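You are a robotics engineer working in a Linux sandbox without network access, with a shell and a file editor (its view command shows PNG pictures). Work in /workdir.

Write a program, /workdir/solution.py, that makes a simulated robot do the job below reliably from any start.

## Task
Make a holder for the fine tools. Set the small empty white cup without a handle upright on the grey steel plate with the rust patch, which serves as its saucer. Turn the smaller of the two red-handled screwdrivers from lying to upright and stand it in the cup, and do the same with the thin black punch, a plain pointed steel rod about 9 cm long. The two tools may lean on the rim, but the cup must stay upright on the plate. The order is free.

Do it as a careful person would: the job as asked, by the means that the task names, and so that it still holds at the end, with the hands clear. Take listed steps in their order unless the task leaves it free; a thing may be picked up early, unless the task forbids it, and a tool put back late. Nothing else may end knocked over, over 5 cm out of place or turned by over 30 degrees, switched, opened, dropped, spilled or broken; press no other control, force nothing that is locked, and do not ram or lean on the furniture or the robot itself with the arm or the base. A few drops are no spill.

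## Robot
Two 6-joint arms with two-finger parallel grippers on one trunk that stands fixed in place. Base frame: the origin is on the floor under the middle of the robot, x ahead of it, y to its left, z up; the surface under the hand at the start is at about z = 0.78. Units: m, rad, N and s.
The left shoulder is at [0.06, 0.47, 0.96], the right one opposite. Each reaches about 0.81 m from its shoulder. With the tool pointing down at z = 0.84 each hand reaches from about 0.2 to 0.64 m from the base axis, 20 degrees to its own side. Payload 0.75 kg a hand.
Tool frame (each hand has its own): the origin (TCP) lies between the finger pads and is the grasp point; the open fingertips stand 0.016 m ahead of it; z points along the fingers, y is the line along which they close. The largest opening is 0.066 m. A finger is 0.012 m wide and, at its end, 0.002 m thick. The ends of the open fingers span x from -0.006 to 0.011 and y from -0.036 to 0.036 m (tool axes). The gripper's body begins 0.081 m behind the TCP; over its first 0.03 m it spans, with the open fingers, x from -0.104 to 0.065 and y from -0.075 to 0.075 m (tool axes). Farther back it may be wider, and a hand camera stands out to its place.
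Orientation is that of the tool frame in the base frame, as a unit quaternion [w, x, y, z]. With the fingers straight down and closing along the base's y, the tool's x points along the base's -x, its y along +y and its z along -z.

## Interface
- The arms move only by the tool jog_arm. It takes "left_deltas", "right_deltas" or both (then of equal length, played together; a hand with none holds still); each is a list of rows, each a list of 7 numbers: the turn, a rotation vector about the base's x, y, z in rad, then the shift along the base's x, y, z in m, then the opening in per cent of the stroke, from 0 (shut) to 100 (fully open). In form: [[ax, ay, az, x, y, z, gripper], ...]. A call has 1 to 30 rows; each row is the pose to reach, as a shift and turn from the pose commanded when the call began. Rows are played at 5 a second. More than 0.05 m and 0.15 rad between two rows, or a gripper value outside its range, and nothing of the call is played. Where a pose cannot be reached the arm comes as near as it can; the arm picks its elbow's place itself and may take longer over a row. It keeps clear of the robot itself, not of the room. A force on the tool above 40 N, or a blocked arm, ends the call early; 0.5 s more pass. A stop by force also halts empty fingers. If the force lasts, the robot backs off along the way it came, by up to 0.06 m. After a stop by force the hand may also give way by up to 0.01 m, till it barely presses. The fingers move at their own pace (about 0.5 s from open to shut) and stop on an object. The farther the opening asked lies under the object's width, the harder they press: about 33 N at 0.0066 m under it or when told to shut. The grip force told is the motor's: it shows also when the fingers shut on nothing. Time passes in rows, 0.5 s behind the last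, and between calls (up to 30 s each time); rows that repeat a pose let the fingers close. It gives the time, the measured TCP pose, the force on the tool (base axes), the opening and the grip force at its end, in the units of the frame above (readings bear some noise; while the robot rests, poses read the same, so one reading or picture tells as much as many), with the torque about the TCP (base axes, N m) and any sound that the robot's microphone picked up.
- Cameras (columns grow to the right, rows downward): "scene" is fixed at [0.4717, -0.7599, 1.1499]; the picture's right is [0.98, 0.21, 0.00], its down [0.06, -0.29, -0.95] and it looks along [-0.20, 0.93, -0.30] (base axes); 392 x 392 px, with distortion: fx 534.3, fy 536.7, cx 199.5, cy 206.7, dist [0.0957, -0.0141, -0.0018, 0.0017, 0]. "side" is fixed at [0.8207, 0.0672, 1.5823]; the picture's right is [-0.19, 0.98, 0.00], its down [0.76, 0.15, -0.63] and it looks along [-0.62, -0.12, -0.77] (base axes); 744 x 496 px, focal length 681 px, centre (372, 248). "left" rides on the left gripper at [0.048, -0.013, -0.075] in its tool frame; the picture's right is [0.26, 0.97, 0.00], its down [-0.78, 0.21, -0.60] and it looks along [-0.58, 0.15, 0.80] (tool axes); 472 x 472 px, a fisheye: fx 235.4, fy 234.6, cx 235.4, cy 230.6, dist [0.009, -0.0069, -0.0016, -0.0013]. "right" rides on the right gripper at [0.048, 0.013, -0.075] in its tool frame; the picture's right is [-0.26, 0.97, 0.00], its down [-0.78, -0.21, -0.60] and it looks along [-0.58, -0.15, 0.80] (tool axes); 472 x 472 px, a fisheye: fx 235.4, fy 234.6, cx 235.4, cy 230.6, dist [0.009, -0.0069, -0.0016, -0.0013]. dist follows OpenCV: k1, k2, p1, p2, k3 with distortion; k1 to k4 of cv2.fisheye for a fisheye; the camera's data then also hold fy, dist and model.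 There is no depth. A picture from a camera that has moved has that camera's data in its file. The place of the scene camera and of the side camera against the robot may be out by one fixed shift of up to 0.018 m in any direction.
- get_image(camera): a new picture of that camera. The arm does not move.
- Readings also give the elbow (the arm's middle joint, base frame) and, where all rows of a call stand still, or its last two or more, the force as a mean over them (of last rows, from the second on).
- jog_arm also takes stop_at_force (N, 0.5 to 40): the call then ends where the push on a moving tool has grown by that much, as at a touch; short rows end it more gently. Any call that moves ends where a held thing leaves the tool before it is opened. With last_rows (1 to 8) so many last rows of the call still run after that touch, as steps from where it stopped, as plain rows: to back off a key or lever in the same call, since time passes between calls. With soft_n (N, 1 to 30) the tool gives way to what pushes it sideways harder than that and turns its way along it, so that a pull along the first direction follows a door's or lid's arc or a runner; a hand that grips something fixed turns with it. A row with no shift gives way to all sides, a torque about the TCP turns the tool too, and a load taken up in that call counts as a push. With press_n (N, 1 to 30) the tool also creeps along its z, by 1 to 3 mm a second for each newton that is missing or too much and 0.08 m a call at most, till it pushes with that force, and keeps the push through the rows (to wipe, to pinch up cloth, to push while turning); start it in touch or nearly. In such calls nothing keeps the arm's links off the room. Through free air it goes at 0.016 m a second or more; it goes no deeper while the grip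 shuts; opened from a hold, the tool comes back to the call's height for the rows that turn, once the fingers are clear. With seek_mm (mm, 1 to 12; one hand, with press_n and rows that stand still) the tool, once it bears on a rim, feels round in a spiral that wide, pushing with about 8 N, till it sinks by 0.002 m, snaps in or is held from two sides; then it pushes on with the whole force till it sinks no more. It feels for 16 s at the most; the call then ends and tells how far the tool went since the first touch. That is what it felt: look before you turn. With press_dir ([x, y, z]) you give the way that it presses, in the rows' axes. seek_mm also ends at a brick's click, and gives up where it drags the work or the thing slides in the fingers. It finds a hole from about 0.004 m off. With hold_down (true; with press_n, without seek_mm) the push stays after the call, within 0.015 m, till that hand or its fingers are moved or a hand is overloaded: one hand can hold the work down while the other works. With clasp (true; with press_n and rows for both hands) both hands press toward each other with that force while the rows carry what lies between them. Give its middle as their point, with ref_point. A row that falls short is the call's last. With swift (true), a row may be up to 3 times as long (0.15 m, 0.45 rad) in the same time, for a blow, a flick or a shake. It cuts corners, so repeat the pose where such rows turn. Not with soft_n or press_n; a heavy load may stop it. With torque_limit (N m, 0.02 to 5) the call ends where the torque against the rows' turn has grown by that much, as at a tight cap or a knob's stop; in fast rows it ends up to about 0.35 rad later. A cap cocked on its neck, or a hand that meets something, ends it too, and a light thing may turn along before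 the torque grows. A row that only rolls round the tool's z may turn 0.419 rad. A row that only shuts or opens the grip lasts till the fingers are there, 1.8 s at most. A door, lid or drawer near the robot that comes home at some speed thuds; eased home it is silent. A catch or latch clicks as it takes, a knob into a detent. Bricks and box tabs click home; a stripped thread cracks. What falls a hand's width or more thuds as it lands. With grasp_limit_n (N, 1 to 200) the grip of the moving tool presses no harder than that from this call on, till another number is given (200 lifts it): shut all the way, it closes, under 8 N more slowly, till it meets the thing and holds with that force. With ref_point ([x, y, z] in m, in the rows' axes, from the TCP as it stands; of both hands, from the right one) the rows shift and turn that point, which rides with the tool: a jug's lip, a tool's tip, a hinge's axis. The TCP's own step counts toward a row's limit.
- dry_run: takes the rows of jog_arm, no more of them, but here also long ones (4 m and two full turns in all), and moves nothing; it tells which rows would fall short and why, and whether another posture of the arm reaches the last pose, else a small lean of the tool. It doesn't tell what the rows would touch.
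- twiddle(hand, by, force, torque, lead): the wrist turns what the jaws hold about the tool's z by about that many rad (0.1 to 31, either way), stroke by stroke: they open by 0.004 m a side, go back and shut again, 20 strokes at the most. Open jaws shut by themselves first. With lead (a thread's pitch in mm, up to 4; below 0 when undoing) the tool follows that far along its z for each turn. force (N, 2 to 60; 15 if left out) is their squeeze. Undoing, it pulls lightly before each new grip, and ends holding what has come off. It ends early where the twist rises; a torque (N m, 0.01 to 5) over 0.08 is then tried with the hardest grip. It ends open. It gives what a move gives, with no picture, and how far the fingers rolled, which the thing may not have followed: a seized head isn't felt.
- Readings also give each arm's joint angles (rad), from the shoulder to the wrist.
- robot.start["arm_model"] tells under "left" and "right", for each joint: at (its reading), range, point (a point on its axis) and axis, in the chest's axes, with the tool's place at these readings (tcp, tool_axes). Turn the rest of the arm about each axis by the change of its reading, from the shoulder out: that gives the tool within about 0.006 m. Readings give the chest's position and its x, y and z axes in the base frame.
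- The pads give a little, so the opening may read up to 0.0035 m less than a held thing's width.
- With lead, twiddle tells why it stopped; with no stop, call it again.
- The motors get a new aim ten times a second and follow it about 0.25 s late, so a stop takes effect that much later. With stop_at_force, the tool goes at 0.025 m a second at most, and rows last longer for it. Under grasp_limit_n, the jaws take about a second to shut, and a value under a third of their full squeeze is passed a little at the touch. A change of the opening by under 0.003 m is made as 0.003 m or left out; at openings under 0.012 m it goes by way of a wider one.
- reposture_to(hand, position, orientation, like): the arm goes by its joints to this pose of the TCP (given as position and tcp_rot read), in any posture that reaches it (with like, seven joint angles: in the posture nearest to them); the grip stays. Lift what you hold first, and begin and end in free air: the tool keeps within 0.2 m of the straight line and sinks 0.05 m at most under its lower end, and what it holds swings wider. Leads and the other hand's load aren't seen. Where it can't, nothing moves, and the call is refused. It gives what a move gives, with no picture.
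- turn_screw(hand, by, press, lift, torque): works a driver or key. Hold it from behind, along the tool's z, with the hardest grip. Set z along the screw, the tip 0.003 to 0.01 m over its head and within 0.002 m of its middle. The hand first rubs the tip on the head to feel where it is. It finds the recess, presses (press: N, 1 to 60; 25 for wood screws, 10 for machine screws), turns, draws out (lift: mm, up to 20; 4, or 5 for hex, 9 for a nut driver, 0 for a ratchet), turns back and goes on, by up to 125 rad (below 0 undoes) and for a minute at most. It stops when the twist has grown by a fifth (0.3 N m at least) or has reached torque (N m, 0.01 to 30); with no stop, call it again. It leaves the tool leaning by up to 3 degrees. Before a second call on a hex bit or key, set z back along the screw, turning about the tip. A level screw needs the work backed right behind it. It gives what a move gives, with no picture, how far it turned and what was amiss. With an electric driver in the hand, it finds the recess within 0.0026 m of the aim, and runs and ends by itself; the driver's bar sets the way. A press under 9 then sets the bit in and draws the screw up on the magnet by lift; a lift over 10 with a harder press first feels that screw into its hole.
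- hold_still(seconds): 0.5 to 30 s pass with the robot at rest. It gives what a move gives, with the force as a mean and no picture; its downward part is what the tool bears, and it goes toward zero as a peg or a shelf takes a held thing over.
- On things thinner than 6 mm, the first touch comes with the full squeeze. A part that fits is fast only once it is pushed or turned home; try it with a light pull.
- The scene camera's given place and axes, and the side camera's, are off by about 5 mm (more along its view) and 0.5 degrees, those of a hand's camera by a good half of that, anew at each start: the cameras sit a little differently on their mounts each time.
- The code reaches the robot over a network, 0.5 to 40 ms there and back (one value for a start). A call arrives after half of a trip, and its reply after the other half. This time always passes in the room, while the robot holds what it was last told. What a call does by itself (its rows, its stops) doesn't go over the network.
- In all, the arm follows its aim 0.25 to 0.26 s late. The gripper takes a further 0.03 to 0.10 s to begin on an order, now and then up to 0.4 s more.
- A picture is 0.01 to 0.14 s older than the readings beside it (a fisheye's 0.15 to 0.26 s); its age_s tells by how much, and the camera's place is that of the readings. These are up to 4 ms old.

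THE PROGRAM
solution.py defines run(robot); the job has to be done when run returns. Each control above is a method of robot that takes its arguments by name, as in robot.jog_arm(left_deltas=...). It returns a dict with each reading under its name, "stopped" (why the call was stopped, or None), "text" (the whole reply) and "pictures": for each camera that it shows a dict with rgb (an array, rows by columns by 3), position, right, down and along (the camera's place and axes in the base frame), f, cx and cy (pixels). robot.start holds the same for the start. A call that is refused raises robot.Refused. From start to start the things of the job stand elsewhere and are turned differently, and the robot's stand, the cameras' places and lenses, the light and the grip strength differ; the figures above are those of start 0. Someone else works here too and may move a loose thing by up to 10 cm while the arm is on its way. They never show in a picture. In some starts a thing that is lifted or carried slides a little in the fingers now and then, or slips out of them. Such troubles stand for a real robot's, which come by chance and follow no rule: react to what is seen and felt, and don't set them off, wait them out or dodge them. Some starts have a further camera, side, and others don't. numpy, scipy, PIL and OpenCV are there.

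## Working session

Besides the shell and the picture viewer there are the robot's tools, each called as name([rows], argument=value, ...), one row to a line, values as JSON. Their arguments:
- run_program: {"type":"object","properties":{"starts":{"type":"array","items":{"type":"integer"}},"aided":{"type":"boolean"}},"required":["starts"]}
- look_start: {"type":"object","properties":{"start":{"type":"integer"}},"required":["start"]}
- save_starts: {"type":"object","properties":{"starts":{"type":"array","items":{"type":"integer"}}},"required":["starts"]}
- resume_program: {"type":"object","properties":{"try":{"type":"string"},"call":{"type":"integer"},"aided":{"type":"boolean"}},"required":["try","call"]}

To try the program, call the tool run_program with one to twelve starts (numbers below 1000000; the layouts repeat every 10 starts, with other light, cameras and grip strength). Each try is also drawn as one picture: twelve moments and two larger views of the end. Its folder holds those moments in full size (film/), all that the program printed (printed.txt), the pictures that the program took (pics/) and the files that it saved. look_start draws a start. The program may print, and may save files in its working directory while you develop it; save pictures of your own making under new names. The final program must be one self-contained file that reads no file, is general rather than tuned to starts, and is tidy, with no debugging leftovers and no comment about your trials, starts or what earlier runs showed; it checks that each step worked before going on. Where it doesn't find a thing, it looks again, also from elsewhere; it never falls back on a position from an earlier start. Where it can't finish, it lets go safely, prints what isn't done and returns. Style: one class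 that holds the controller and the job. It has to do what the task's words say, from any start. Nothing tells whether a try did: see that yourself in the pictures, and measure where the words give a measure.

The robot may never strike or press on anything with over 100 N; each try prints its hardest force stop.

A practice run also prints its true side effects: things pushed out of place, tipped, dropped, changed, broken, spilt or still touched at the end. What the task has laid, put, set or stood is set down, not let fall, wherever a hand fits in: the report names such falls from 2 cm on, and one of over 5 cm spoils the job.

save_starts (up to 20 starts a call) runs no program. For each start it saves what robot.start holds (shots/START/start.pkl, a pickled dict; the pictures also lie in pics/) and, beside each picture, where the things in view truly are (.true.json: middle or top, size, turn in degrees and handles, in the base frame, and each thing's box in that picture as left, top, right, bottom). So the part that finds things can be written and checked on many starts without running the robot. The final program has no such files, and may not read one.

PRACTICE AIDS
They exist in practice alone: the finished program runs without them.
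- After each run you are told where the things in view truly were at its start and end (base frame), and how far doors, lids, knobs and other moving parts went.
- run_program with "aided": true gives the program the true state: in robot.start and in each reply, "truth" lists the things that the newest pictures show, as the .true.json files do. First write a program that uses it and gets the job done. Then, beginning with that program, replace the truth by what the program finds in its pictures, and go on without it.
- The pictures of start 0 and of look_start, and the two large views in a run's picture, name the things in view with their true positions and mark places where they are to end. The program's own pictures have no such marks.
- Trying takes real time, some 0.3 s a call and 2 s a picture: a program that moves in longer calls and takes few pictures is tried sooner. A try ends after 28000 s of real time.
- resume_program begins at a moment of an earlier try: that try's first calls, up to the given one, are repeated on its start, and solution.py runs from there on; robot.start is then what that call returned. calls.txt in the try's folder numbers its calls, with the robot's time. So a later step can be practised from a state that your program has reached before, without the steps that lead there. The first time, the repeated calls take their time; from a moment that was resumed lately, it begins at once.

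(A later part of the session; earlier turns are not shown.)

run_program(starts=[100,101,102,103,104,105,106,107,108,109])

```text
start 100: the program ran to its end; ended at 366 s after 156 calls; force stops 0; side effects: none; picture: runs/013_start100/film.png
truly, at the start (base frame, m): soap cup middle [0.462, -0.246, 0.815], turned 119.0 degrees; steel plate middle [0.465, -0.08, 0.784], turned -90.0 degrees; small screwdriver middle [0.389, 0.256, 0.786], turned -128.0 degrees; centre punch middle [0.355, -0.034, 0.783], turned 145.0 degrees; large screwdriver middle [0.394, 0.193, 0.792], turned -112.0 degrees; t-handle key middle [0.445, 0.135, 0.784], turned -35.0 degrees; drill lever middle [0.686, -0.395, 1.043], turned to -0.0 degrees (shut 0.0, open 72.0); drill switch middle [0.689, -0.35, 0.972], turned to 0.0 degrees (shut 0.0, open 24.0); emery stick middle [0.541, -0.355, 0.785], turned 85.0 degrees; wooden mallet middle [0.49, 0.096, 0.811], turned -90.0 degrees; tailstock handwheel middle [0.376, 0.312, 0.883], turned to -0.0 degrees (shut 0.0, open 360.0); black lever middle [0.455, 0.202, 0.787], turned -162.0 degrees; sheet offcut middle [0.546, 0.055, 0.781], turned -90.0 degrees; drill quill middle [0.72, -0.35, 0.948], slid to -0.0 (shut 0.0, open 0.036); hand file middle [0.588, -0.364, 0.791], turned 94.0 degrees; motor shaft middle [0.515, 0.214, 0.8], turned to -0.0 degrees (shut 0.0, open 360.0)
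truly, at the end (base frame, m): soap cup middle [0.467, -0.079, 0.823], turned 143.0 degrees; steel plate middle [0.465, -0.08, 0.784], turned -90.0 degrees; small screwdriver middle [0.465, -0.078, 0.83], turned 82.0 degrees; centre punch middle [0.474, -0.07, 0.833], turned 21.0 degrees; live centre middle [0.376, 0.406, 0.885], turned to 0.0 degrees (shut 0.0, open 360.0); half-turned bar middle [0.376, 0.477, 0.885], turned 86.0 degrees; tailstock handwheel middle [0.376, 0.312, 0.883], turned to -0.0 degrees (shut 0.0, open 360.0); cross slide middle [0.322, 0.443, 0.849], slid to -0.0 (shut -0.022, open 0.009); cross slide handwheel middle [0.234, 0.453, 0.827], turned to -0.0 degrees (shut 0.0, open 360.0); lathe chuck middle [0.376, 0.545, 0.885], turned to 0.0 degrees (shut 0.0, open 360.0); lathe carriage middle [0.316, 0.453, 0.825], slid to 0.0 (shut -0.066, open 0.018); feed handwheel middle [0.312, 0.33, 0.815], turned to 0.0 degrees (shut 0.0, open 360.0); cord switch middle [0.26, 0.619, 0.795], turned -139.0 degrees; barrel plug middle [0.485, 0.407, 0.785], turned -46.0 degrees; motor lead middle [0.533, 0.346, 0.822]; socket screw middle [0.5, 0.48, 0.782], turned -105.0 degrees
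truly, parts that move: drill lever turns from 0 (shut) to 72 (open) degrees: -0 at the start, -0 to -0 on the way, -0 at the end; drill switch turns from 0 (shut) to 24 (open) degrees: 0 at the start, 0 to 0 on the way, 0 at the end; tailstock handwheel turns from 0 (shut) to 360 (open) degrees: -0 at the start, -0 to -0 on the way, -0 at the end; drill quill slides from 0 (shut) to 36 (open) mm: -0 at the start, -0 to -0 on the way, -0 at the end; motor shaft turns from 0 (shut) to 360 (open) degrees: -0 at the start, -0 to -0 on the way, -0 at the end; feed handwheel turns from 0 (shut) to 360 (open) degrees: 0 at the start, 0 to 0 on the way, 0 at the end; live centre turns from 0 (shut) to 360 (open) degrees: 0 at the start, 0 to 0 on the way, 0 at the end; cross slide slides from -22 (shut) to 9 (open) mm: -0 at the start, -0 to -0 on the way, -0 at the end
stand_tool: the screwdriver was not seen to go into the cup
Done: the cup is on the plate and both tools stand in it.

start 101: the program ran to its end; ended at 308 s after 133 calls; force stops 0; side effects: none; picture: runs/013_start101/film.png
truly, at the start (base frame, m): soap cup middle [0.42, -0.247, 0.815], turned 174.0 degrees; steel plate middle [0.435, -0.133, 0.784], turned 169.0 degrees; small screwdriver middle [0.389, 0.256, 0.786], turned -128.0 degrees; centre punch middle [0.283, -0.109, 0.783], turned 140.0 degrees; drill lever middle [0.686, -0.395, 1.043], turned to -0.0 degrees (shut 0.0, open 72.0); drill switch middle [0.689, -0.35, 0.972], turned to 0.0 degrees (shut 0.0, open 24.0); emery stick middle [0.541, -0.355, 0.785], turned 85.0 degrees; large screwdriver middle [0.394, 0.193, 0.792], turned -112.0 degrees; tailstock handwheel middle [0.376, 0.312, 0.883], turned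 to -0.0 degrees (shut 0.0, open 360.0); drill quill middle [0.72, -0.35, 0.948], slid to -0.0 (shut 0.0, open 0.036); hand file middle [0.588, -0.364, 0.791], turned 94.0 degrees; t-handle key middle [0.445, 0.135, 0.784], turned -35.0 degrees; table clamp screw middle [0.657, -0.35, 0.816], turned to 0.0 degrees (shut 0.0, open 360.0); drill chuck middle [0.72, -0.35, 0.897], turned to 0.0 degrees (shut 0.0, open 360.0); wooden mallet middle [0.49, 0.096, 0.811], turned -90.0 degrees; black lever middle [0.455, 0.202, 0.787], turned -162.0 degrees
truly, at the end (base frame, m): soap cup middle [0.437, -0.134, 0.823], turned -170.0 degrees; steel plate middle [0.435, -0.133, 0.784], turned 169.0 degrees; small screwdriver middle [0.437, -0.136, 0.831], turned -160.0 degrees; centre punch middle [0.435, -0.122, 0.834], turned 72.0 degrees; live centre middle [0.376, 0.406, 0.885], turned to 0.0 degrees (shut 0.0, open 360.0); tailstock quill middle [0.376, 0.382, 0.885], slid to 0.0 (shut -0.008, open 0.014); half-turned bar middle [0.376, 0.477, 0.885], turned 86.0 degrees; tailstock handwheel middle [0.376, 0.312, 0.883], turned to -0.0 degrees (shut 0.0, open 360.0); cross slide middle [0.322, 0.443, 0.849], slid to -0.0 (shut -0.022, open 0.009); first chuck jaw middle [0.384, 0.53, 0.898], slid to 0.0 (shut 0.0, open 0.004); second chuck jaw middle [0.36, 0.53, 0.885], slid to 0.0 (shut 0.0, open 0.004); swarf ball middle [0.356, 0.4, 0.837], turned -90.0 degrees; swarf tangle middle [0.33, 0.398, 0.829], turned -90.0 degrees; lathe chuck middle [0.376, 0.545, 0.885], turned to 0.0 degrees (shut 0.0, open 360.0); cross slide handwheel middle [0.234, 0.453, 0.827], turned to -0.0 degrees (shut 0.0, open 360.0); lathe carriage middle [0.316, 0.453, 0.825], slid to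 0.0 (shut -0.066, open 0.018)
truly, parts that move: drill lever turns from 0 (shut) to 72 (open) degrees: -0 at the start, -0 to -0 on the way, -0 at the end; drill switch turns from 0 (shut) to 24 (open) degrees: 0 at the start, 0 to 0 on the way, 0 at the end; tailstock handwheel turns from 0 (shut) to 360 (open) degrees: -0 at the start, -0 to -0 on the way, -0 at the end; drill quill slides from 0 (shut) to 36 (open) mm: -0 at the start, -0 to -0 on the way, -0 at the end; table clamp screw turns from 0 (shut) to 360 (open) degrees: 0 at the start, 0 to 0 on the way, 0 at the end; drill chuck turns from 0 (shut) to 360 (open) degrees: 0 at the start, 0 to 0 on the way, 0 at the end; feed handwheel turns from 0 (shut) to 360 (open) degrees: 0 at the start, 0 to 0 on the way, 0 at the end; tailstock quill slides from -8 (shut) to 14 (open) mm: 0 at the start, 0 to 0 on the way, 0 at the end
stand_tool: the right arm stopped in row 9 (right hand): the held thing left the
Done: the cup is on the plate and both tools stand in it.

start 102: the program ran to its end; ended at 259 s after 117 calls; force stops 0; side effects: none; picture: runs/013_start102/film.png
truly, at the start (base frame, m): soap cup middle [0.385, -0.104, 0.815], turned 24.0 degrees; steel plate middle [0.512, -0.092, 0.784], turned -81.0 degrees; small screwdriver middle [0.439, 0.256, 0.786], turned -128.0 degrees; centre punch middle [0.332, 0.008, 0.783], turned -108.0 degrees; tailstock handwheel middle [0.426, 0.312, 0.883], turned to -0.0 degrees (shut 0.0, open 360.0); large screwdriver middle [0.444, 0.192, 0.792], turned -112.0 degrees; feed handwheel middle [0.362, 0.33, 0.815], turned to 0.0 degrees (shut 0.0, open 360.0); t-handle key middle [0.495, 0.134, 0.784], turned -35.0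 degrees; black lever middle [0.505, 0.202, 0.787], turned -162.0 degrees; wooden mallet middle [0.54, 0.096, 0.811], turned -90.0 degrees; motor shaft middle [0.565, 0.214, 0.8], turned to -0.0 degrees (shut 0.0, open 360.0); sheet offcut middle [0.596, 0.055, 0.781], turned -90.0 degrees; spare motor middle [0.592, 0.251, 0.828], turned -118.0 degrees; cross slide middle [0.372, 0.443, 0.849], slid to -0.0 (shut -0.022, open 0.009)
truly, at the end (base frame, m): soap cup middle [0.514, -0.092, 0.823], turned 14.0 degrees; steel plate middle [0.512, -0.092, 0.784], turned -81.0 degrees; small screwdriver middle [0.514, -0.095, 0.831], turned 173.0 degrees; centre punch middle [0.517, -0.082, 0.833], turned 66.0 degrees; cross slide middle [0.372, 0.443, 0.849], slid to -0.0 (shut -0.022, open 0.009); cross slide handwheel middle [0.284, 0.453, 0.827], turned to -0.0 degrees (shut 0.0, open 360.0); half-turned bar middle [0.426, 0.476, 0.885], turned 86.0 degrees; tailstock handwheel middle [0.426, 0.312, 0.883], turned to -0.0 degrees (shut 0.0, open 360.0); second chuck jaw middle [0.411, 0.53, 0.885], slid to 0.0 (shut 0.0, open 0.004); first chuck jaw middle [0.434, 0.53, 0.898], slid to 0.0 (shut 0.0, open 0.004); lathe carriage middle [0.366, 0.453, 0.825], slid to 0.0 (shut -0.066, open 0.018); lathe chuck middle [0.426, 0.545, 0.885], turned to 0.0 degrees (shut 0.0, open 360.0); chuck ring middle [0.426, 0.555, 0.885], turned to 2.0 degrees (shut 0.0, open 170.0); feed handwheel middle [0.362, 0.33, 0.815], turned to 0.0 degrees (shut 0.0, open 360.0); third chuck jaw middle [0.434, 0.53, 0.872], slid to 0.0 (shut 0.0, open 0.004); paper strip middle [0.34, 0.464, 0.788], its own corners [[0.333, 0.578, 0.788], [0.333, 0.351, 0.788], [0.346, 0.351, 0.788], [0.346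, 0.578, 0.788]], 100% lying open
truly, parts that move: tailstock handwheel turns from 0 (shut) to 360 (open) degrees: -0 at the start, -0 to -0 on the way, -0 at the end; feed handwheel turns from 0 (shut) to 360 (open) degrees: 0 at the start, 0 to 0 on the way, 0 at the end; motor shaft turns from 0 (shut) to 360 (open) degrees: -0 at the start, -0 to -0 on the way, -0 at the end; cross slide slides from -22 (shut) to 9 (open) mm: -0 at the start, -0 to -0 on the way, -0 at the end; lathe carriage slides from -66 (shut) to 18 (open) mm: 0 at the start, 0 to 0 on the way, 0 at the end; first chuck jaw slides from 0 (shut) to 4 (open) mm: 0 at the start, 0 to 0 on the way, 0 at the end; second chuck jaw slides from 0 (shut) to 4 (open) mm: 0 at the start, 0 to 0 on the way, 0 at the end; third chuck jaw slides from 0 (shut) to 4 (open) mm: 0 at the start, 0 to 0 on the way, 0 at the end
Done: the cup is on the plate and both tools stand in it.

start 103: the program ran to its end; ended at 366 s after 157 calls; force stops 0; side effects: none; picture: runs/013_start103/film.png
truly, at the start (base frame, m): soap cup middle [0.35, -0.239, 0.815], turned 129.0 degrees; steel plate middle [0.458, -0.101, 0.784], turned 94.0 degrees; small screwdriver middle [0.389, 0.256, 0.786], turned -128.0 degrees; centre punch middle [0.271, 0.111, 0.783], turned 84.0 degrees; emery stick middle [0.541, -0.355, 0.785], turned 85.0 degrees; large screwdriver middle [0.394, 0.193, 0.792], turned -112.0 degrees; drill switch middle [0.689, -0.35, 0.972], turned to 0.0 degrees (shut 0.0, open 24.0); drill lever middle [0.686, -0.395, 1.043], turned to -0.0 degrees (shut 0.0, open 72.0); tailstock handwheel middle [0.376, 0.312, 0.883], turned to -0.0 degrees (shut 0.0, open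 360.0); brass bar middle [0.595, -0.154, 0.791], turned 86.0 degrees; bar tray middle [0.595, -0.153, 0.785], turned -90.0 degrees; aluminium bar middle [0.595, -0.111, 0.791], turned 87.0 degrees; t-handle key middle [0.445, 0.135, 0.784], turned -35.0 degrees; drill quill middle [0.72, -0.35, 0.948], slid to -0.0 (shut 0.0, open 0.036); wooden mallet middle [0.49, 0.096, 0.811], turned -90.0 degrees; hand file middle [0.588, -0.364, 0.791], turned 94.0 degrees
truly, at the end (base frame, m): soap cup middle [0.46, -0.101, 0.823], turned 126.0 degrees; steel plate middle [0.458, -0.101, 0.784], turned 94.0 degrees; small screwdriver middle [0.453, -0.11, 0.835], turned -84.0 degrees; centre punch middle [0.465, -0.114, 0.834], turned -101.0 degrees; live centre middle [0.376, 0.406, 0.885], turned to 0.0 degrees (shut 0.0, open 360.0); tailstock quill middle [0.376, 0.382, 0.885], slid to 0.0 (shut -0.008, open 0.014); half-turned bar middle [0.376, 0.477, 0.885], turned 86.0 degrees; tailstock handwheel middle [0.376, 0.312, 0.883], turned to -0.0 degrees (shut 0.0, open 360.0); cross slide middle [0.322, 0.443, 0.849], slid to -0.0 (shut -0.022, open 0.009); first chuck jaw middle [0.384, 0.53, 0.898], slid to 0.0 (shut 0.0, open 0.004); second chuck jaw middle [0.36, 0.53, 0.885], slid to 0.0 (shut 0.0, open 0.004); cross slide handwheel middle [0.234, 0.453, 0.827], turned to -0.0 degrees (shut 0.0, open 360.0); lathe chuck middle [0.376, 0.545, 0.885], turned to 0.0 degrees (shut 0.0, open 360.0); third chuck jaw middle [0.384, 0.53, 0.872], slid to 0.0 (shut 0.0, open 0.004); feed handwheel middle [0.312, 0.33, 0.815], turned to 0.0 degrees (shut 0.0, open 360.0); cord switch middle [0.26, 0.619, 0.795], turned -139.0 degrees
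truly, parts that move: drill switch turns from 0 (shut) to 24 (open) degrees: 0 at the start, 0 to 0 on the way, 0 at the end; drill lever turns from 0 (shut) to 72 (open) degrees: -0 at the start, -0 to -0 on the way, -0 at the end; tailstock handwheel turns from 0 (shut) to 360 (open) degrees: -0 at the start, -0 to -0 on the way, -0 at the end; drill quill slides from 0 (shut) to 36 (open) mm: -0 at the start, -0 to -0 on the way, -0 at the end; feed handwheel turns from 0 (shut) to 360 (open) degrees: 0 at the start, 0 to 0 on the way, 0 at the end; tailstock quill slides from -8 (shut) to 14 (open) mm: 0 at the start, 0 to 0 on the way, 0 at the end; motor shaft turns from 0 (shut) to 360 (open) degrees: -0 at the start, -0 to -0 on the way, -0 at the end; live centre turns from 0 (shut) to 360 (open) degrees: 0 at the start, 0 to 0 on the way, 0 at the end
stand_tool: the left arm stopped in row 12 (left hand): the held thing left the 
Done: the cup is on the plate and both tools stand in it.

start 104: the program ran to its end; ended at 477 s after 213 calls; force stops 0; side effects: none; picture: runs/013_start104/film.png
truly, at the start (base frame, m): soap cup middle [0.468, -0.328, 0.815], turned -177.0 degrees; steel plate middle [0.505, -0.169, 0.784], turned -101.0 degrees; small screwdriver middle [0.439, 0.206, 0.786], turned -128.0 degrees; centre punch middle [0.346, -0.046, 0.783], turned -18.0 degrees; large screwdriver middle [0.444, 0.142, 0.792], turned -112.0 degrees; tailstock handwheel middle [0.426, 0.262, 0.883], turned to -0.0 degrees (shut 0.0, open 360.0); t-handle key middle [0.495, 0.084, 0.784], turned -35.0 degrees; feed handwheel middle [0.362, 0.28, 0.815], turned to 0.0 degrees (shut 0.0, open 360.0); black lever middle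 [0.505, 0.152, 0.787], turned -162.0 degrees; wooden mallet middle [0.54, 0.046, 0.811], turned -90.0 degrees; motor shaft middle [0.565, 0.164, 0.8], turned to -0.0 degrees (shut 0.0, open 360.0); live centre middle [0.426, 0.356, 0.885], turned to 0.0 degrees (shut 0.0, open 360.0); sheet offcut middle [0.596, 0.005, 0.781], turned -90.0 degrees; swarf tangle middle [0.38, 0.348, 0.829], turned -90.0 degrees; spare motor middle [0.592, 0.201, 0.828], turned -118.0 degrees; spacer tube middle [0.626, 0.002, 0.787], turned -117.0 degrees
truly, at the end (base frame, m): soap cup middle [0.505, -0.157, 0.823], turned -161.0 degrees; steel plate middle [0.505, -0.169, 0.784], turned -101.0 degrees; small screwdriver middle [0.517, -0.15, 0.835], turned 105.0 degrees; centre punch middle [0.505, -0.147, 0.833], turned 77.0 degrees; half-turned bar middle [0.426, 0.426, 0.885], turned 86.0 degrees; second chuck jaw middle [0.411, 0.48, 0.885], slid to 0.0 (shut 0.0, open 0.004); live centre middle [0.426, 0.356, 0.885], turned to 0.0 degrees (shut 0.0, open 360.0); cross slide middle [0.372, 0.393, 0.849], slid to -0.0 (shut -0.022, open 0.009); cross slide handwheel middle [0.284, 0.403, 0.827], turned to -0.0 degrees (shut 0.0, open 360.0); first chuck jaw middle [0.434, 0.48, 0.898], slid to 0.0 (shut 0.0, open 0.004); lathe chuck middle [0.426, 0.495, 0.885], turned to 0.0 degrees (shut 0.0, open 360.0); chuck ring middle [0.426, 0.505, 0.885], turned to 2.0 degrees (shut 0.0, open 170.0); lathe carriage middle [0.366, 0.403, 0.825], slid to 0.0 (shut -0.066, open 0.018); third chuck jaw middle [0.434, 0.48, 0.872], slid to 0.0 (shut 0.0, open 0.004); tailstock handwheel middle [0.426, 0.262, 0.883], turned to -0.0 degrees (shut 0.0, open 360.0); paper strip middle [0.34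, 0.414, 0.788], its own corners [[0.333, 0.528, 0.788], [0.333, 0.301, 0.788], [0.346, 0.301, 0.788], [0.346, 0.528, 0.788]], 100% lying open
truly, parts that move: tailstock handwheel turns from 0 (shut) to 360 (open) degrees: -0 at the start, -0 to -0 on the way, -0 at the end; feed handwheel turns from 0 (shut) to 360 (open) degrees: 0 at the start, 0 to 0 on the way, 0 at the end; motor shaft turns from 0 (shut) to 360 (open) degrees: -0 at the start, -0 to -0 on the way, -0 at the end; live centre turns from 0 (shut) to 360 (open) degrees: 0 at the start, 0 to 0 on the way, 0 at the end; cross slide slides from -22 (shut) to 9 (open) mm: -0 at the start, -0 to -0 on the way, -0 at the end; first chuck jaw slides from 0 (shut) to 4 (open) mm: 0 at the start, 0 to 0 on the way, 0 at the end; second chuck jaw slides from 0 (shut) to 4 (open) mm: 0 at the start, 0 to 0 on the way, 0 at the end; lathe carriage slides from -66 (shut) to 18 (open) mm: 0 at the start, 0 to 0 on the way, 0 at the end
stand_tool: the right arm stopped in row 22 (right hand): the held thing left th
stand_tool: the right hand can't stand the punch as it holds it
stand_tool: the right arm stopped in row 24 (right hand): the held thing left th
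Done: the cup is on the plate and both tools stand in it.

start 105: the program ran to its end; ended at 244 s after 107 calls; force stops 0; side effects: none; picture: runs/013_start105/film.png
truly, at the start (base frame, m): soap cup middle [0.445, -0.146, 0.815], turned 27.0 degrees; steel plate middle [0.465, -0.03, 0.784], turned -90.0 degrees; small screwdriver middle [0.389, 0.306, 0.786], turned -128.0 degrees; centre punch middle [0.316, 0.115, 0.783], turned 108.0 degrees; large screwdriver middle [0.394, 0.243, 0.792], turned -112.0 degrees; tailstock handwheel middle [0.376, 0.362, 0.883], turned to -0.0 degrees (shut 0.0, open 360.0); t-handle key middle [0.445, 0.185, 0.784], turned -35.0 degrees; black lever middle [0.455, 0.252, 0.787], turned -162.0 degrees; wooden mallet middle [0.49, 0.146, 0.811], turned -90.0 degrees; feed handwheel middle [0.312, 0.38, 0.815], turned to 0.0 degrees (shut 0.0, open 360.0); motor shaft middle [0.515, 0.264, 0.8], turned to -0.0 degrees (shut 0.0, open 360.0); tailstock quill middle [0.376, 0.432, 0.885], slid to 0.0 (shut -0.008, open 0.014); sheet offcut middle [0.546, 0.105, 0.781], turned -90.0 degrees; spare motor middle [0.542, 0.301, 0.828], turned -118.0 degrees; live centre middle [0.376, 0.456, 0.885], turned to 0.0 degrees (shut 0.0, open 360.0); spacer tube middle [0.576, 0.102, 0.787], turned -117.0 degrees
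truly, at the end (base frame, m): soap cup middle [0.467, -0.028, 0.823], turned 37.0 degrees; steel plate middle [0.465, -0.03, 0.784], turned -90.0 degrees; small screwdriver middle [0.465, -0.032, 0.831], turned -28.0 degrees; centre punch middle [0.479, -0.029, 0.834], turned -26.0 degrees; tailstock quill middle [0.376, 0.432, 0.885], slid to 0.0 (shut -0.008, open 0.014); tailstock handwheel middle [0.376, 0.362, 0.883], turned to -0.0 degrees (shut 0.0, open 360.0); live centre middle [0.376, 0.456, 0.885], turned to 0.0 degrees (shut 0.0, open 360.0); half-turned bar middle [0.376, 0.527, 0.885], turned 86.0 degrees; cross slide middle [0.322, 0.493, 0.849], slid to -0.0 (shut -0.022, open 0.009); swarf ball middle [0.356, 0.45, 0.837], turned -90.0 degrees; feed handwheel middle [0.312, 0.38, 0.815], turned to 0.0 degrees (shut 0.0, open 360.0); first chuck jaw middle [0.384, 0.58, 0.898], slid to 0.0 (shut 0.0, open 0.004); second chuck jaw middle [0.36, 0.58, 0.885], slid to 0.0 (shut 0.0, open 0.004); cross slide handwheel middle [0.234, 0.503, 0.827], turned to -0.0 degrees (shut 0.0, open 360.0); lathe carriage middle [0.316, 0.503, 0.825], slid to 0.0 (shut -0.066, open 0.018); lathe chuck middle [0.376, 0.595, 0.885], turned to 0.0 degrees (shut 0.0, open 360.0)
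truly, parts that move: tailstock handwheel turns from 0 (shut) to 360 (open) degrees: -0 at the start, -0 to -0 on the way, -0 at the end; feed handwheel turns from 0 (shut) to 360 (open) degrees: 0 at the start, 0 to 0 on the way, 0 at the end; motor shaft turns from 0 (shut) to 360 (open) degrees: -0 at the start, -0 to -0 on the way, -0 at the end; tailstock quill slides from -8 (shut) to 14 (open) mm: 0 at the start, 0 to 0 on the way, 0 at the end; live centre turns from 0 (shut) to 360 (open) degrees: 0 at the start, 0 to 0 on the way, 0 at the end; cross slide slides from -22 (shut) to 9 (open) mm: -0 at the start, -0 to -0 on the way, -0 at the end; first chuck jaw slides from 0 (shut) to 4 (open) mm: 0 at the start, 0 to 0 on the way, 0 at the end; second chuck jaw slides from 0 (shut) to 4 (open) mm: 0 at the start, 0 to 0 on the way, 0 at the end
Done: the cup is on the plate and both tools stand in it.

start 106: the program ran to its end; ended at 253 s after 109 calls; force stops 0; side effects: none; picture: runs/013_start106/film.png
truly, at the start (base frame, m): soap cup middle [0.338, -0.336, 0.815], turned 101.0 degrees; steel plate middle [0.355, -0.186, 0.784], turned -130.0 degrees; small screwdriver middle [0.389, 0.206, 0.786], turned -128.0 degrees; centre punch middle [0.293, 0.114, 0.783], turned 115.0 degrees; large screwdriver middle [0.394, 0.142, 0.792], turned -112.0 degrees; tailstock handwheel middle [0.376, 0.262, 0.883], turned to -0.0 degrees (shut 0.0, open 360.0); t-handle key middle [0.445, 0.084, 0.784], turned -35.0 degrees; wooden mallet middle [0.49, 0.046, 0.811], turned -90.0 degrees; black lever middle [0.455, 0.152, 0.787], turned -162.0 degrees; motor shaft middle [0.515, 0.164, 0.8], turned to -0.0 degrees (shut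 0.0, open 360.0); sheet offcut middle [0.546, 0.005, 0.781], turned -90.0 degrees; spare motor middle [0.542, 0.201, 0.828], turned -118.0 degrees; feed handwheel middle [0.312, 0.28, 0.815], turned to 0.0 degrees (shut 0.0, open 360.0); tailstock quill middle [0.376, 0.332, 0.885], slid to 0.0 (shut -0.008, open 0.014); spacer tube middle [0.576, 0.002, 0.787], turned -117.0 degrees; live centre middle [0.376, 0.356, 0.885], turned to 0.0 degrees (shut 0.0, open 360.0)
truly, at the end (base frame, m): soap cup middle [0.355, -0.186, 0.823], turned 119.0 degrees; steel plate middle [0.355, -0.186, 0.784], turned -130.0 degrees; small screwdriver middle [0.362, -0.176, 0.835], turned 86.0 degrees; centre punch middle [0.353, -0.172, 0.834], turned 82.0 degrees; half-turned bar middle [0.376, 0.426, 0.885], turned 86.0 degrees; first chuck jaw middle [0.384, 0.48, 0.898], slid to 0.0 (shut 0.0, open 0.004); live centre middle [0.376, 0.356, 0.885], turned to 0.0 degrees (shut 0.0, open 360.0); second chuck jaw middle [0.361, 0.48, 0.885], slid to 0.0 (shut 0.0, open 0.004); tailstock quill middle [0.376, 0.332, 0.885], slid to 0.0 (shut -0.008, open 0.014); lathe chuck middle [0.376, 0.495, 0.885], turned to 0.0 degrees (shut 0.0, open 360.0); cross slide middle [0.322, 0.393, 0.849], slid to -0.0 (shut -0.022, open 0.009); chuck ring middle [0.376, 0.505, 0.885], turned to 2.0 degrees (shut 0.0, open 170.0); cross slide handwheel middle [0.234, 0.403, 0.827], turned to -0.0 degrees (shut 0.0, open 360.0); tailstock handwheel middle [0.376, 0.262, 0.883], turned to -0.0 degrees (shut 0.0, open 360.0); lathe carriage middle [0.316, 0.403, 0.825], slid to 0.0 (shut -0.066, open 0.018); swarf ball middle [0.356, 0.35, 0.837], turned -90.0 degrees
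truly, parts that move: tailstock handwheel turns from 0 (shut) to 360 (open) degrees: -0 at the start, -0 to -0 on the way, -0 at the end; motor shaft turns from 0 (shut) to 360 (open) degrees: -0 at the start, -0 to -0 on the way, -0 at the end; feed handwheel turns from 0 (shut) to 360 (open) degrees: 0 at the start, 0 to 0 on the way, 0 at the end; tailstock quill slides from -8 (shut) to 14 (open) mm: 0 at the start, 0 to 0 on the way, 0 at the end; live centre turns from 0 (shut) to 360 (open) degrees: 0 at the start, 0 to 0 on the way, 0 at the end; cross slide slides from -22 (shut) to 9 (open) mm: -0 at the start, -0 to -0 on the way, -0 at the end; first chuck jaw slides from 0 (shut) to 4 (open) mm: 0 at the start, 0 to 0 on the way, 0 at the end; second chuck jaw slides from 0 (shut) to 4 (open) mm: 0 at the start, 0 to 0 on the way, 0 at the end
Done: the cup is on the plate and both tools stand in it.

start 107: the program ran to its end; ended at 241 s after 109 calls; force stops 0; side effects: none; picture: runs/013_start107/film.png
truly, at the start (base frame, m): soap cup middle [0.314, -0.157, 0.815], turned 50.0 degrees; steel plate middle [0.448, -0.084, 0.784], turned 96.0 degrees; small screwdriver middle [0.389, 0.256, 0.786], turned -128.0 degrees; centre punch middle [0.311, 0.068, 0.783], turned -179.0 degrees; large screwdriver middle [0.394, 0.193, 0.792], turned -112.0 degrees; tailstock handwheel middle [0.376, 0.312, 0.883], turned to -0.0 degrees (shut 0.0, open 360.0); t-handle key middle [0.445, 0.135, 0.784], turned -35.0 degrees; black lever middle [0.455, 0.202, 0.787], turned -162.0 degrees; wooden mallet middle [0.49, 0.096, 0.811], turned -90.0 degrees; feed handwheel middle [0.312, 0.33, 0.815], turned to 0.0 degrees (shut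 0.0, open 360.0); motor shaft middle [0.515, 0.214, 0.8], turned to -0.0 degrees (shut 0.0, open 360.0); spare motor middle [0.542, 0.251, 0.828], turned -118.0 degrees; sheet offcut middle [0.546, 0.055, 0.781], turned -90.0 degrees; live centre middle [0.376, 0.406, 0.885], turned to 0.0 degrees (shut 0.0, open 360.0); spacer tube middle [0.576, 0.052, 0.787], turned -117.0 degrees; swarf tangle middle [0.33, 0.398, 0.829], turned -90.0 degrees
truly, at the end (base frame, m): soap cup middle [0.451, -0.084, 0.823], turned 44.0 degrees; steel plate middle [0.448, -0.084, 0.784], turned 96.0 degrees; small screwdriver middle [0.457, -0.09, 0.834], turned -84.0 degrees; centre punch middle [0.444, -0.095, 0.834], turned -87.0 degrees; live centre middle [0.376, 0.406, 0.885], turned to 0.0 degrees (shut 0.0, open 360.0); half-turned bar middle [0.376, 0.477, 0.885], turned 86.0 degrees; tailstock handwheel middle [0.376, 0.312, 0.883], turned to -0.0 degrees (shut 0.0, open 360.0); cross slide middle [0.322, 0.443, 0.849], slid to -0.0 (shut -0.022, open 0.009); first chuck jaw middle [0.384, 0.53, 0.898], slid to 0.0 (shut 0.0, open 0.004); second chuck jaw middle [0.36, 0.53, 0.885], slid to 0.0 (shut 0.0, open 0.004); lathe chuck middle [0.376, 0.545, 0.885], turned to 0.0 degrees (shut 0.0, open 360.0); cross slide handwheel middle [0.234, 0.453, 0.827], turned to -0.0 degrees (shut 0.0, open 360.0); lathe carriage middle [0.316, 0.453, 0.825], slid to 0.0 (shut -0.066, open 0.018); chuck ring middle [0.376, 0.555, 0.885], turned to 2.0 degrees (shut 0.0, open 170.0); third chuck jaw middle [0.384, 0.53, 0.872], slid to 0.0 (shut 0.0, open 0.004); feed handwheel middle [0.312, 0.33, 0.815], turned to 0.0 degrees (shut 0.0, open 360.0)
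truly, parts that move: tailstock handwheel turns from 0 (shut) to 360 (open) degrees: -0 at the start, -0 to -0 on the way, -0 at the end; feed handwheel turns from 0 (shut) to 360 (open) degrees: 0 at the start, 0 to 0 on the way, 0 at the end; motor shaft turns from 0 (shut) to 360 (open) degrees: -0 at the start, -0 to -0 on the way, -0 at the end; live centre turns from 0 (shut) to 360 (open) degrees: 0 at the start, 0 to 0 on the way, 0 at the end; cross slide slides from -22 (shut) to 9 (open) mm: -0 at the start, -0 to -0 on the way, -0 at the end; first chuck jaw slides from 0 (shut) to 4 (open) mm: 0 at the start, 0 to 0 on the way, 0 at the end; lathe carriage slides from -66 (shut) to 18 (open) mm: 0 at the start, 0 to 0 on the way, 0 at the end; second chuck jaw slides from 0 (shut) to 4 (open) mm: 0 at the start, 0 to 0 on the way, 0 at the end
Done: the cup is on the plate and both tools stand in it.

start 108: the program ran to its end; ended at 236 s after 108 calls; force stops 0; side effects: none; picture: runs/013_start108/film.png
truly, at the start (base frame, m): soap cup middle [0.34, -0.296, 0.815], turned 161.0 degrees; steel plate middle [0.397, -0.176, 0.784], turned 82.0 degrees; small screwdriver middle [0.389, 0.206, 0.786], turned -128.0 degrees; centre punch middle [0.317, -0.003, 0.783], turned -17.0 degrees; large screwdriver middle [0.394, 0.142, 0.792], turned -112.0 degrees; tailstock handwheel middle [0.376, 0.262, 0.883], turned to -0.0 degrees (shut 0.0, open 360.0); t-handle key middle [0.445, 0.084, 0.784], turned -35.0 degrees; wooden mallet middle [0.49, 0.046, 0.811], turned -90.0 degrees; black lever middle [0.455, 0.152, 0.787], turned -162.0 degrees; motor shaft middle [0.515, 0.164, 0.8], turned to -0.0 degrees (shut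 0.0, open 360.0); sheet offcut middle [0.546, 0.005, 0.781], turned -90.0 degrees; spare motor middle [0.542, 0.201, 0.828], turned -118.0 degrees; feed handwheel middle [0.312, 0.28, 0.815], turned to 0.0 degrees (shut 0.0, open 360.0); spacer tube middle [0.576, 0.002, 0.787], turned -117.0 degrees; emery stick middle [0.541, -0.405, 0.785], turned 85.0 degrees; ball-peen hammer middle [0.616, 0.012, 0.791], turned -124.0 degrees
truly, at the end (base frame, m): soap cup middle [0.399, -0.176, 0.823], turned 171.0 degrees; steel plate middle [0.397, -0.176, 0.784], turned 82.0 degrees; small screwdriver middle [0.408, -0.171, 0.834], turned 111.0 degrees; centre punch middle [0.397, -0.165, 0.833], turned 81.0 degrees; half-turned bar middle [0.376, 0.426, 0.885], turned 86.0 degrees; first chuck jaw middle [0.384, 0.48, 0.898], slid to 0.0 (shut 0.0, open 0.004); second chuck jaw middle [0.361, 0.48, 0.885], slid to 0.0 (shut 0.0, open 0.004); cross slide middle [0.322, 0.393, 0.849], slid to -0.0 (shut -0.022, open 0.009); lathe chuck middle [0.376, 0.495, 0.885], turned to 0.0 degrees (shut 0.0, open 360.0); chuck ring middle [0.376, 0.505, 0.885], turned to 2.0 degrees (shut 0.0, open 170.0); cross slide handwheel middle [0.234, 0.403, 0.827], turned to -0.0 degrees (shut 0.0, open 360.0); lathe carriage middle [0.316, 0.403, 0.825], slid to 0.0 (shut -0.066, open 0.018); tailstock handwheel middle [0.376, 0.262, 0.883], turned to -0.0 degrees (shut 0.0, open 360.0); swarf tangle middle [0.33, 0.348, 0.829], turned -90.0 degrees; paper strip middle [0.29, 0.414, 0.788], its own corners [[0.283, 0.528, 0.788], [0.283, 0.301, 0.788], [0.296, 0.301, 0.788], [0.296, 0.528, 0.788]], 100% lying open; feed handwheel middle [0.312, 0.28, 0.815], turned to 0.0 degrees (shut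 0.0, open 360.0)
truly, parts that move: tailstock handwheel turns from 0 (shut) to 360 (open) degrees: -0 at the start, -0 to -0 on the way, -0 at the end; motor shaft turns from 0 (shut) to 360 (open) degrees: -0 at the start, -0 to -0 on the way, -0 at the end; feed handwheel turns from 0 (shut) to 360 (open) degrees: 0 at the start, 0 to 0 on the way, 0 at the end; cross slide slides from -22 (shut) to 9 (open) mm: -0 at the start, -0 to -0 on the way, -0 at the end; first chuck jaw slides from 0 (shut) to 4 (open) mm: 0 at the start, 0 to 0 on the way, 0 at the end; second chuck jaw slides from 0 (shut) to 4 (open) mm: 0 at the start, 0 to 0 on the way, 0 at the end; lathe chuck turns from 0 (shut) to 360 (open) degrees: 0 at the start, 0 to 0 on the way, 0 at the end; lathe carriage slides from -66 (shut) to 18 (open) mm: 0 at the start, 0 to 0 on the way, 0 at the end
Done: the cup is on the plate and both tools stand in it.

start 109: the program ran to its end; ended at 265 s after 118 calls; force stops 0; side effects: none; picture: runs/013_start109/film.png
truly, at the start (base frame, m): soap cup middle [0.446, -0.241, 0.815], turned -148.0 degrees; steel plate middle [0.457, -0.097, 0.784], turned 0.0 degrees; small screwdriver middle [0.389, 0.256, 0.786], turned -128.0 degrees; centre punch middle [0.3, -0.027, 0.783], turned -93.0 degrees; large screwdriver middle [0.394, 0.192, 0.792], turned -112.0 degrees; t-handle key middle [0.445, 0.134, 0.784], turned -35.0 degrees; wooden mallet middle [0.49, 0.096, 0.811], turned -90.0 degrees; tailstock handwheel middle [0.376, 0.312, 0.883], turned to -0.0 degrees (shut 0.0, open 360.0); black lever middle [0.455, 0.202, 0.787], turned -162.0 degrees; sheet offcut middle [0.546, 0.055, 0.781], turned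 -90.0 degrees; motor shaft middle [0.515, 0.214, 0.8], turned to -0.0 degrees (shut 0.0, open 360.0); emery stick middle [0.541, -0.355, 0.785], turned 85.0 degrees; spacer tube middle [0.576, 0.052, 0.787], turned -117.0 degrees; brass bar middle [0.595, -0.154, 0.791], turned 86.0 degrees; bar tray middle [0.595, -0.153, 0.785], turned -90.0 degrees; spare motor middle [0.542, 0.251, 0.828], turned -118.0 degrees
truly, at the end (base frame, m): soap cup middle [0.459, -0.096, 0.823], turned -136.0 degrees; steel plate middle [0.457, -0.097, 0.784], turned 0.0 degrees; small screwdriver middle [0.466, -0.106, 0.835], turned -84.0 degrees; centre punch middle [0.462, -0.085, 0.833], turned 65.0 degrees; live centre middle [0.376, 0.406, 0.885], turned to 0.0 degrees (shut 0.0, open 360.0); tailstock quill middle [0.376, 0.382, 0.885], slid to 0.0 (shut -0.008, open 0.014); cross slide middle [0.322, 0.443, 0.849], slid to -0.0 (shut -0.022, open 0.009); tailstock handwheel middle [0.376, 0.312, 0.883], turned to -0.0 degrees (shut 0.0, open 360.0); first chuck jaw middle [0.384, 0.53, 0.898], slid to 0.0 (shut 0.0, open 0.004); lathe chuck middle [0.376, 0.545, 0.885], turned to 0.0 degrees (shut 0.0, open 360.0); swarf tangle middle [0.33, 0.398, 0.829], turned -90.0 degrees; cross slide handwheel middle [0.234, 0.453, 0.827], turned to -0.0 degrees (shut 0.0, open 360.0); lathe carriage middle [0.316, 0.453, 0.825], slid to 0.0 (shut -0.066, open 0.018); third chuck jaw middle [0.384, 0.53, 0.872], slid to 0.0 (shut 0.0, open 0.004); feed handwheel middle [0.312, 0.33, 0.815], turned to 0.0 degrees (shut 0.0, open 360.0); paper strip middle [0.29, 0.464, 0.788], its own corners [[0.283, 0.578, 0.788], [0.283, 0.351, 0.788], [0.296, 0.351, 0.788], [0.296, 0.578, 0.788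]], 100% lying open
truly, parts that move: tailstock handwheel turns from 0 (shut) to 360 (open) degrees: -0 at the start, -0 to -0 on the way, -0 at the end; motor shaft turns from 0 (shut) to 360 (open) degrees: -0 at the start, -0 to -0 on the way, -0 at the end; feed handwheel turns from 0 (shut) to 360 (open) degrees: 0 at the start, 0 to 0 on the way, 0 at the end; tailstock quill slides from -8 (shut) to 14 (open) mm: 0 at the start, 0 to 0 on the way, 0 at the end; live centre turns from 0 (shut) to 360 (open) degrees: 0 at the start, 0 to 0 on the way, 0 at the end; cross slide slides from -22 (shut) to 9 (open) mm: -0 at the start, -0 to -0 on the way, -0 at the end; first chuck jaw slides from 0 (shut) to 4 (open) mm: 0 at the start, 0 to 0 on the way, 0 at the end; lathe carriage slides from -66 (shut) to 18 (open) mm: 0 at the start, 0 to 0 on the way, 0 at the end
Done: the cup is on the plate and both tools stand in it.
```

```bash
cd /workdir; cut -c1-175 runs/013_start100/dbg.txt | grep -B16 -A3 ">>> stand_tool" | head -40; echo ======; grep -v "^      " runs/013_start104/dbg.txt | cut -c1-150 | grep -v "look\|move" | sed -n 14,75p
```

```text
99 update cup 0.0006 truth None
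99 aim_at_cup ('left', 'screwdriver') 4.3518 foot [-0.0001 -0.0105  0.0337]
100 move left [ 0.445 -0.069  0.927] err [ 1.1  1.9 -2.6] [0.1 0.1 0.2] F [-0.6, 1.4, 5.8] t 229.2
101 look ('right',) ties 116 dz -1.6 op 0.066
      find_held_tool [] (0.96, [[-0.007, 0.0001, 0.0071], [0.0718, -0.0021, 0.0462]])
101 update_held screwdriver 0.0004 mid [ 0.4611 -0.0747  0.8857] truth None d None
      find_cup [0.015] (0.74, [[0.4667, -0.0704, 0.788], [0.467, -0.0707, 0.858]])
      find_cup [0.15] (0.74, [[0.4667, -0.0704, 0.788], [0.467, -0.0707, 0.858]])
101 update cup 0.0004 truth None
102 move left [ 0.445 -0.069  0.877] err [-0.  -0.6  0.3] [-0.1  0.3 -0.1] F [-6.2, 15.7, 6.0] t 233.4
103 look ('right',) ties 119 dz -1.6 op 0.066
      find_held_tool [] (0.76, [[-0.007, 0.0001, 0.007], [0.0715, -0.0021, 0.0468]])
103 update_held screwdriver 0.0006 mid [ 0.4601 -0.0775  0.8387] truth None d None
      find_cup [0.015] (0.6, [[0.4682, -0.0648, 0.7806], [0.4696, -0.0648, 0.8506]])
      find_cup [0.15] (0.6, [[0.4682, -0.0648, 0.7806], [0.4696, -0.0648, 0.8506]])
103 update cup 0.0098 truth None
>>> stand_tool: the screwdriver was not seen to go into the cup
105 travel right [ 0.27 -0.4   1.1 ] err [-1.4  2.2  2.5] [ 0.2  0.2 -0.2] F [8.6, 3.5, 4.9] t 240.9
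107 travel left [0.396 0.01  0.875] err [-1.9  0.4  1.7] [-0.2  0.3  0. ] F [1.7, -2.4, 6.1] t 249.5
109 grip ('left', 0.026000000000000002) 0.0265 0.2
======
20 update plate 0.0025 truth None
20 inspect ['cup', 'punch', 'screwdriver']
21 travel right [ 0.47  -0.325  0.892] err [ 2.  -0.4 -0.4] [-0.2  0.2  0.1] F [3.0, 0.2, 5.4] t 50.6
22 update cup 0.0009 truth None
25 update cup 0.0011 truth None
25 approach cup ('right', 12, -15) 0.8749
27 update cup 0.0011 truth None
28 grip ('right', 0.0) 0.0519 32.7
30 update_held cup 0.0015 mid [ 0.4681 -0.3232  0.8385] truth None d None
32 travel right [ 0.504 -0.155  0.851] err [-1.5  0.7  0.7] [-0.2  0.1 -0.1] F [2.5, 2.5, 6.1] t 70.9
33 update_held cup 0.0006 mid [ 0.5029 -0.1532  0.8365] truth None d None
33 update plate 0.0021 truth None
35 grip ('right', 0.066) 0.0658 0.2
38 travel right [ 0.514 -0.174  0.947] err [ 2.5 -1.9 -2.2] [ 0.1  0.5 -0.2] F [-19.9, -13.8, -4.9] t 81.8
39 update cup 0.0019 truth None
39 update plate 0.0006 truth None
39 inspect ['punch', 'screwdriver']
40 travel right [ 0.38  -0.054  0.846] err [-0.9  1.5 -0.8] [ 0.4 -0.1 -0.1] F [2.4, 3.3, 5.2] t 86.1
41 update punch 0.0006 truth None
44 update punch 0.0093 truth None
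46 travel right [ 0.373 -0.052  0.847] err [ 0.4 -0.9 -2.7] [-0.4  0.2  0.1] F [-14.7, -16.8, 0.6] t 94.3
47 update punch 0.0109 truth None
48 travel right [ 0.381 -0.054  0.846] err [-2.2  0.7 -1.2] [ 0.1  0.1 -0.1] F [15.4, 19.6, -3.8] t 97.0
49 update punch 0.0005 truth None
52 update punch 0.0008 truth None
52 approach punch ('right', 0, 0) 3.3728
58 touch_down right [ 0.381 -0.054  0.796] err [1.7 2.1 1.6] [ 0.5 -0.2 -0.1] F [1.3, 3.4, -1.7] t 108.5
59 grip ('right', 0.0) 0.0055 32.3
60 update punch 0.0061 truth None
  !! 61 jog_arm ['stopped in row 22 (right hand): the held thing left the tool; the commanded pose is now the measured one']
>>> stand_tool: the right arm stopped in row 22 (right hand): the held thing left the tool; the commanded pose is now the measured one
62 regain ('left',) {'right'} [0.    0.018 0.008 0.    0.    0.   ]
63 grip ('right', 0.021) 0.0209 0.0
65 regain ('right',) set() [ 0.     0.018  0.008 -0.002 -0.005  0.   ]
66 travel right [ 0.515 -0.173  0.947] err [1.6 0.2 1.9] [ 0.2 -0.1  0.2] F [3.7, 3.2, 5.8] t 125.5
67 update cup 0.0006 truth None
67 update plate 0.0004 truth None
68 travel right [ 0.48  -0.157  0.945] err [-2.6  0.2  2. ] [ 0.6  0.  -0.1] F [14.7, 15.7, 0.2] t 128.7
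69 update cup 0.0005 truth None
70 travel right [ 0.521 -0.175  0.946] err [-0.3 -2.2 -2.6] [-0.8  0.2  0.2] F [3.1, 1.2, 6.2] t 135.9
71 update cup 0.0028 truth None
72 travel right [ 0.495 -0.177  0.944] err [-0.8  1.   3.4] [ 0.4 -0.4  0.1] F [16.3, 10.5, -0.5] t 141.0
73 update cup 0.0031 truth None
74 travel right [ 0.27 -0.4   1.1 ] err [ 0.4  2.9 -0.7] [-0.1  0.2 -0.4] F [1.3, 0.2, -7.8] t 146.7
75 travel left [ 0.507 -0.027  0.993] err [ 1.3 -1.5  0.5] [ 0.5 -0.1 -0.1] F [-22.8, 19.8, -4.1] t 151.6
76 update cup 0.0026 truth None
76 inspect ['punch', 'screwdriver']
77 travel left [0.27 0.4  1.1 ] err [-3.3 -0.1 -3.2] [-0.8 -0.4 -0.8] F [10.8, -5.8, 7.4] t 158.9
78 travel right [ 0.389 -0.064  0.914] err [ 1.1 -3.  -0.8] [0.1 0.4 0.5] F [-11.0, -14.5, -0.9] t 163.1
79 update punch 0.0549 truth None
80 travel right [ 0.387 -0.058  0.949] err [ 3.2 -2.3  0.3] [-0.1 -0.1 -0.3] F [0.4, -3.0, -8.5] t 166.2
81 update punch 0.0 truth None
82 travel right [ 0.417 -0.051  0.847] err [ 1.2  1.  -3.4] [0.  0.2 0.1] F [-20.0, -21.0, -0.4] t 170.8
83 update punch 0.016 truth None
84 travel right [ 0.43  -0.053  0.846] err [-1.1  0.6  0.1] [ 0.1 -0.1  0. ] F [19.7, 22.7, -3.0] t 173.9
85 update punch 0.1641 truth None
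87 travel right [ 0.436 -0.053  0.847] err [-0.5  0.1 -0.6] [-0.1 -0.1 -0. ] F [2.9, 3.8, 5.8] t 182.9
88 update punch 0.0891 truth None
90 travel right [ 0.499 -0.064  0.847] err [ 0.5 -0.7 -1.2] [-0.   0.2 -0.4] F [1.0, -0.4, 5.3] t 192.1
91 update punch 0.001 truth None
94 update punch 0.0002 truth None
96 approach punch ('right', -20, 0) 30.8313
```

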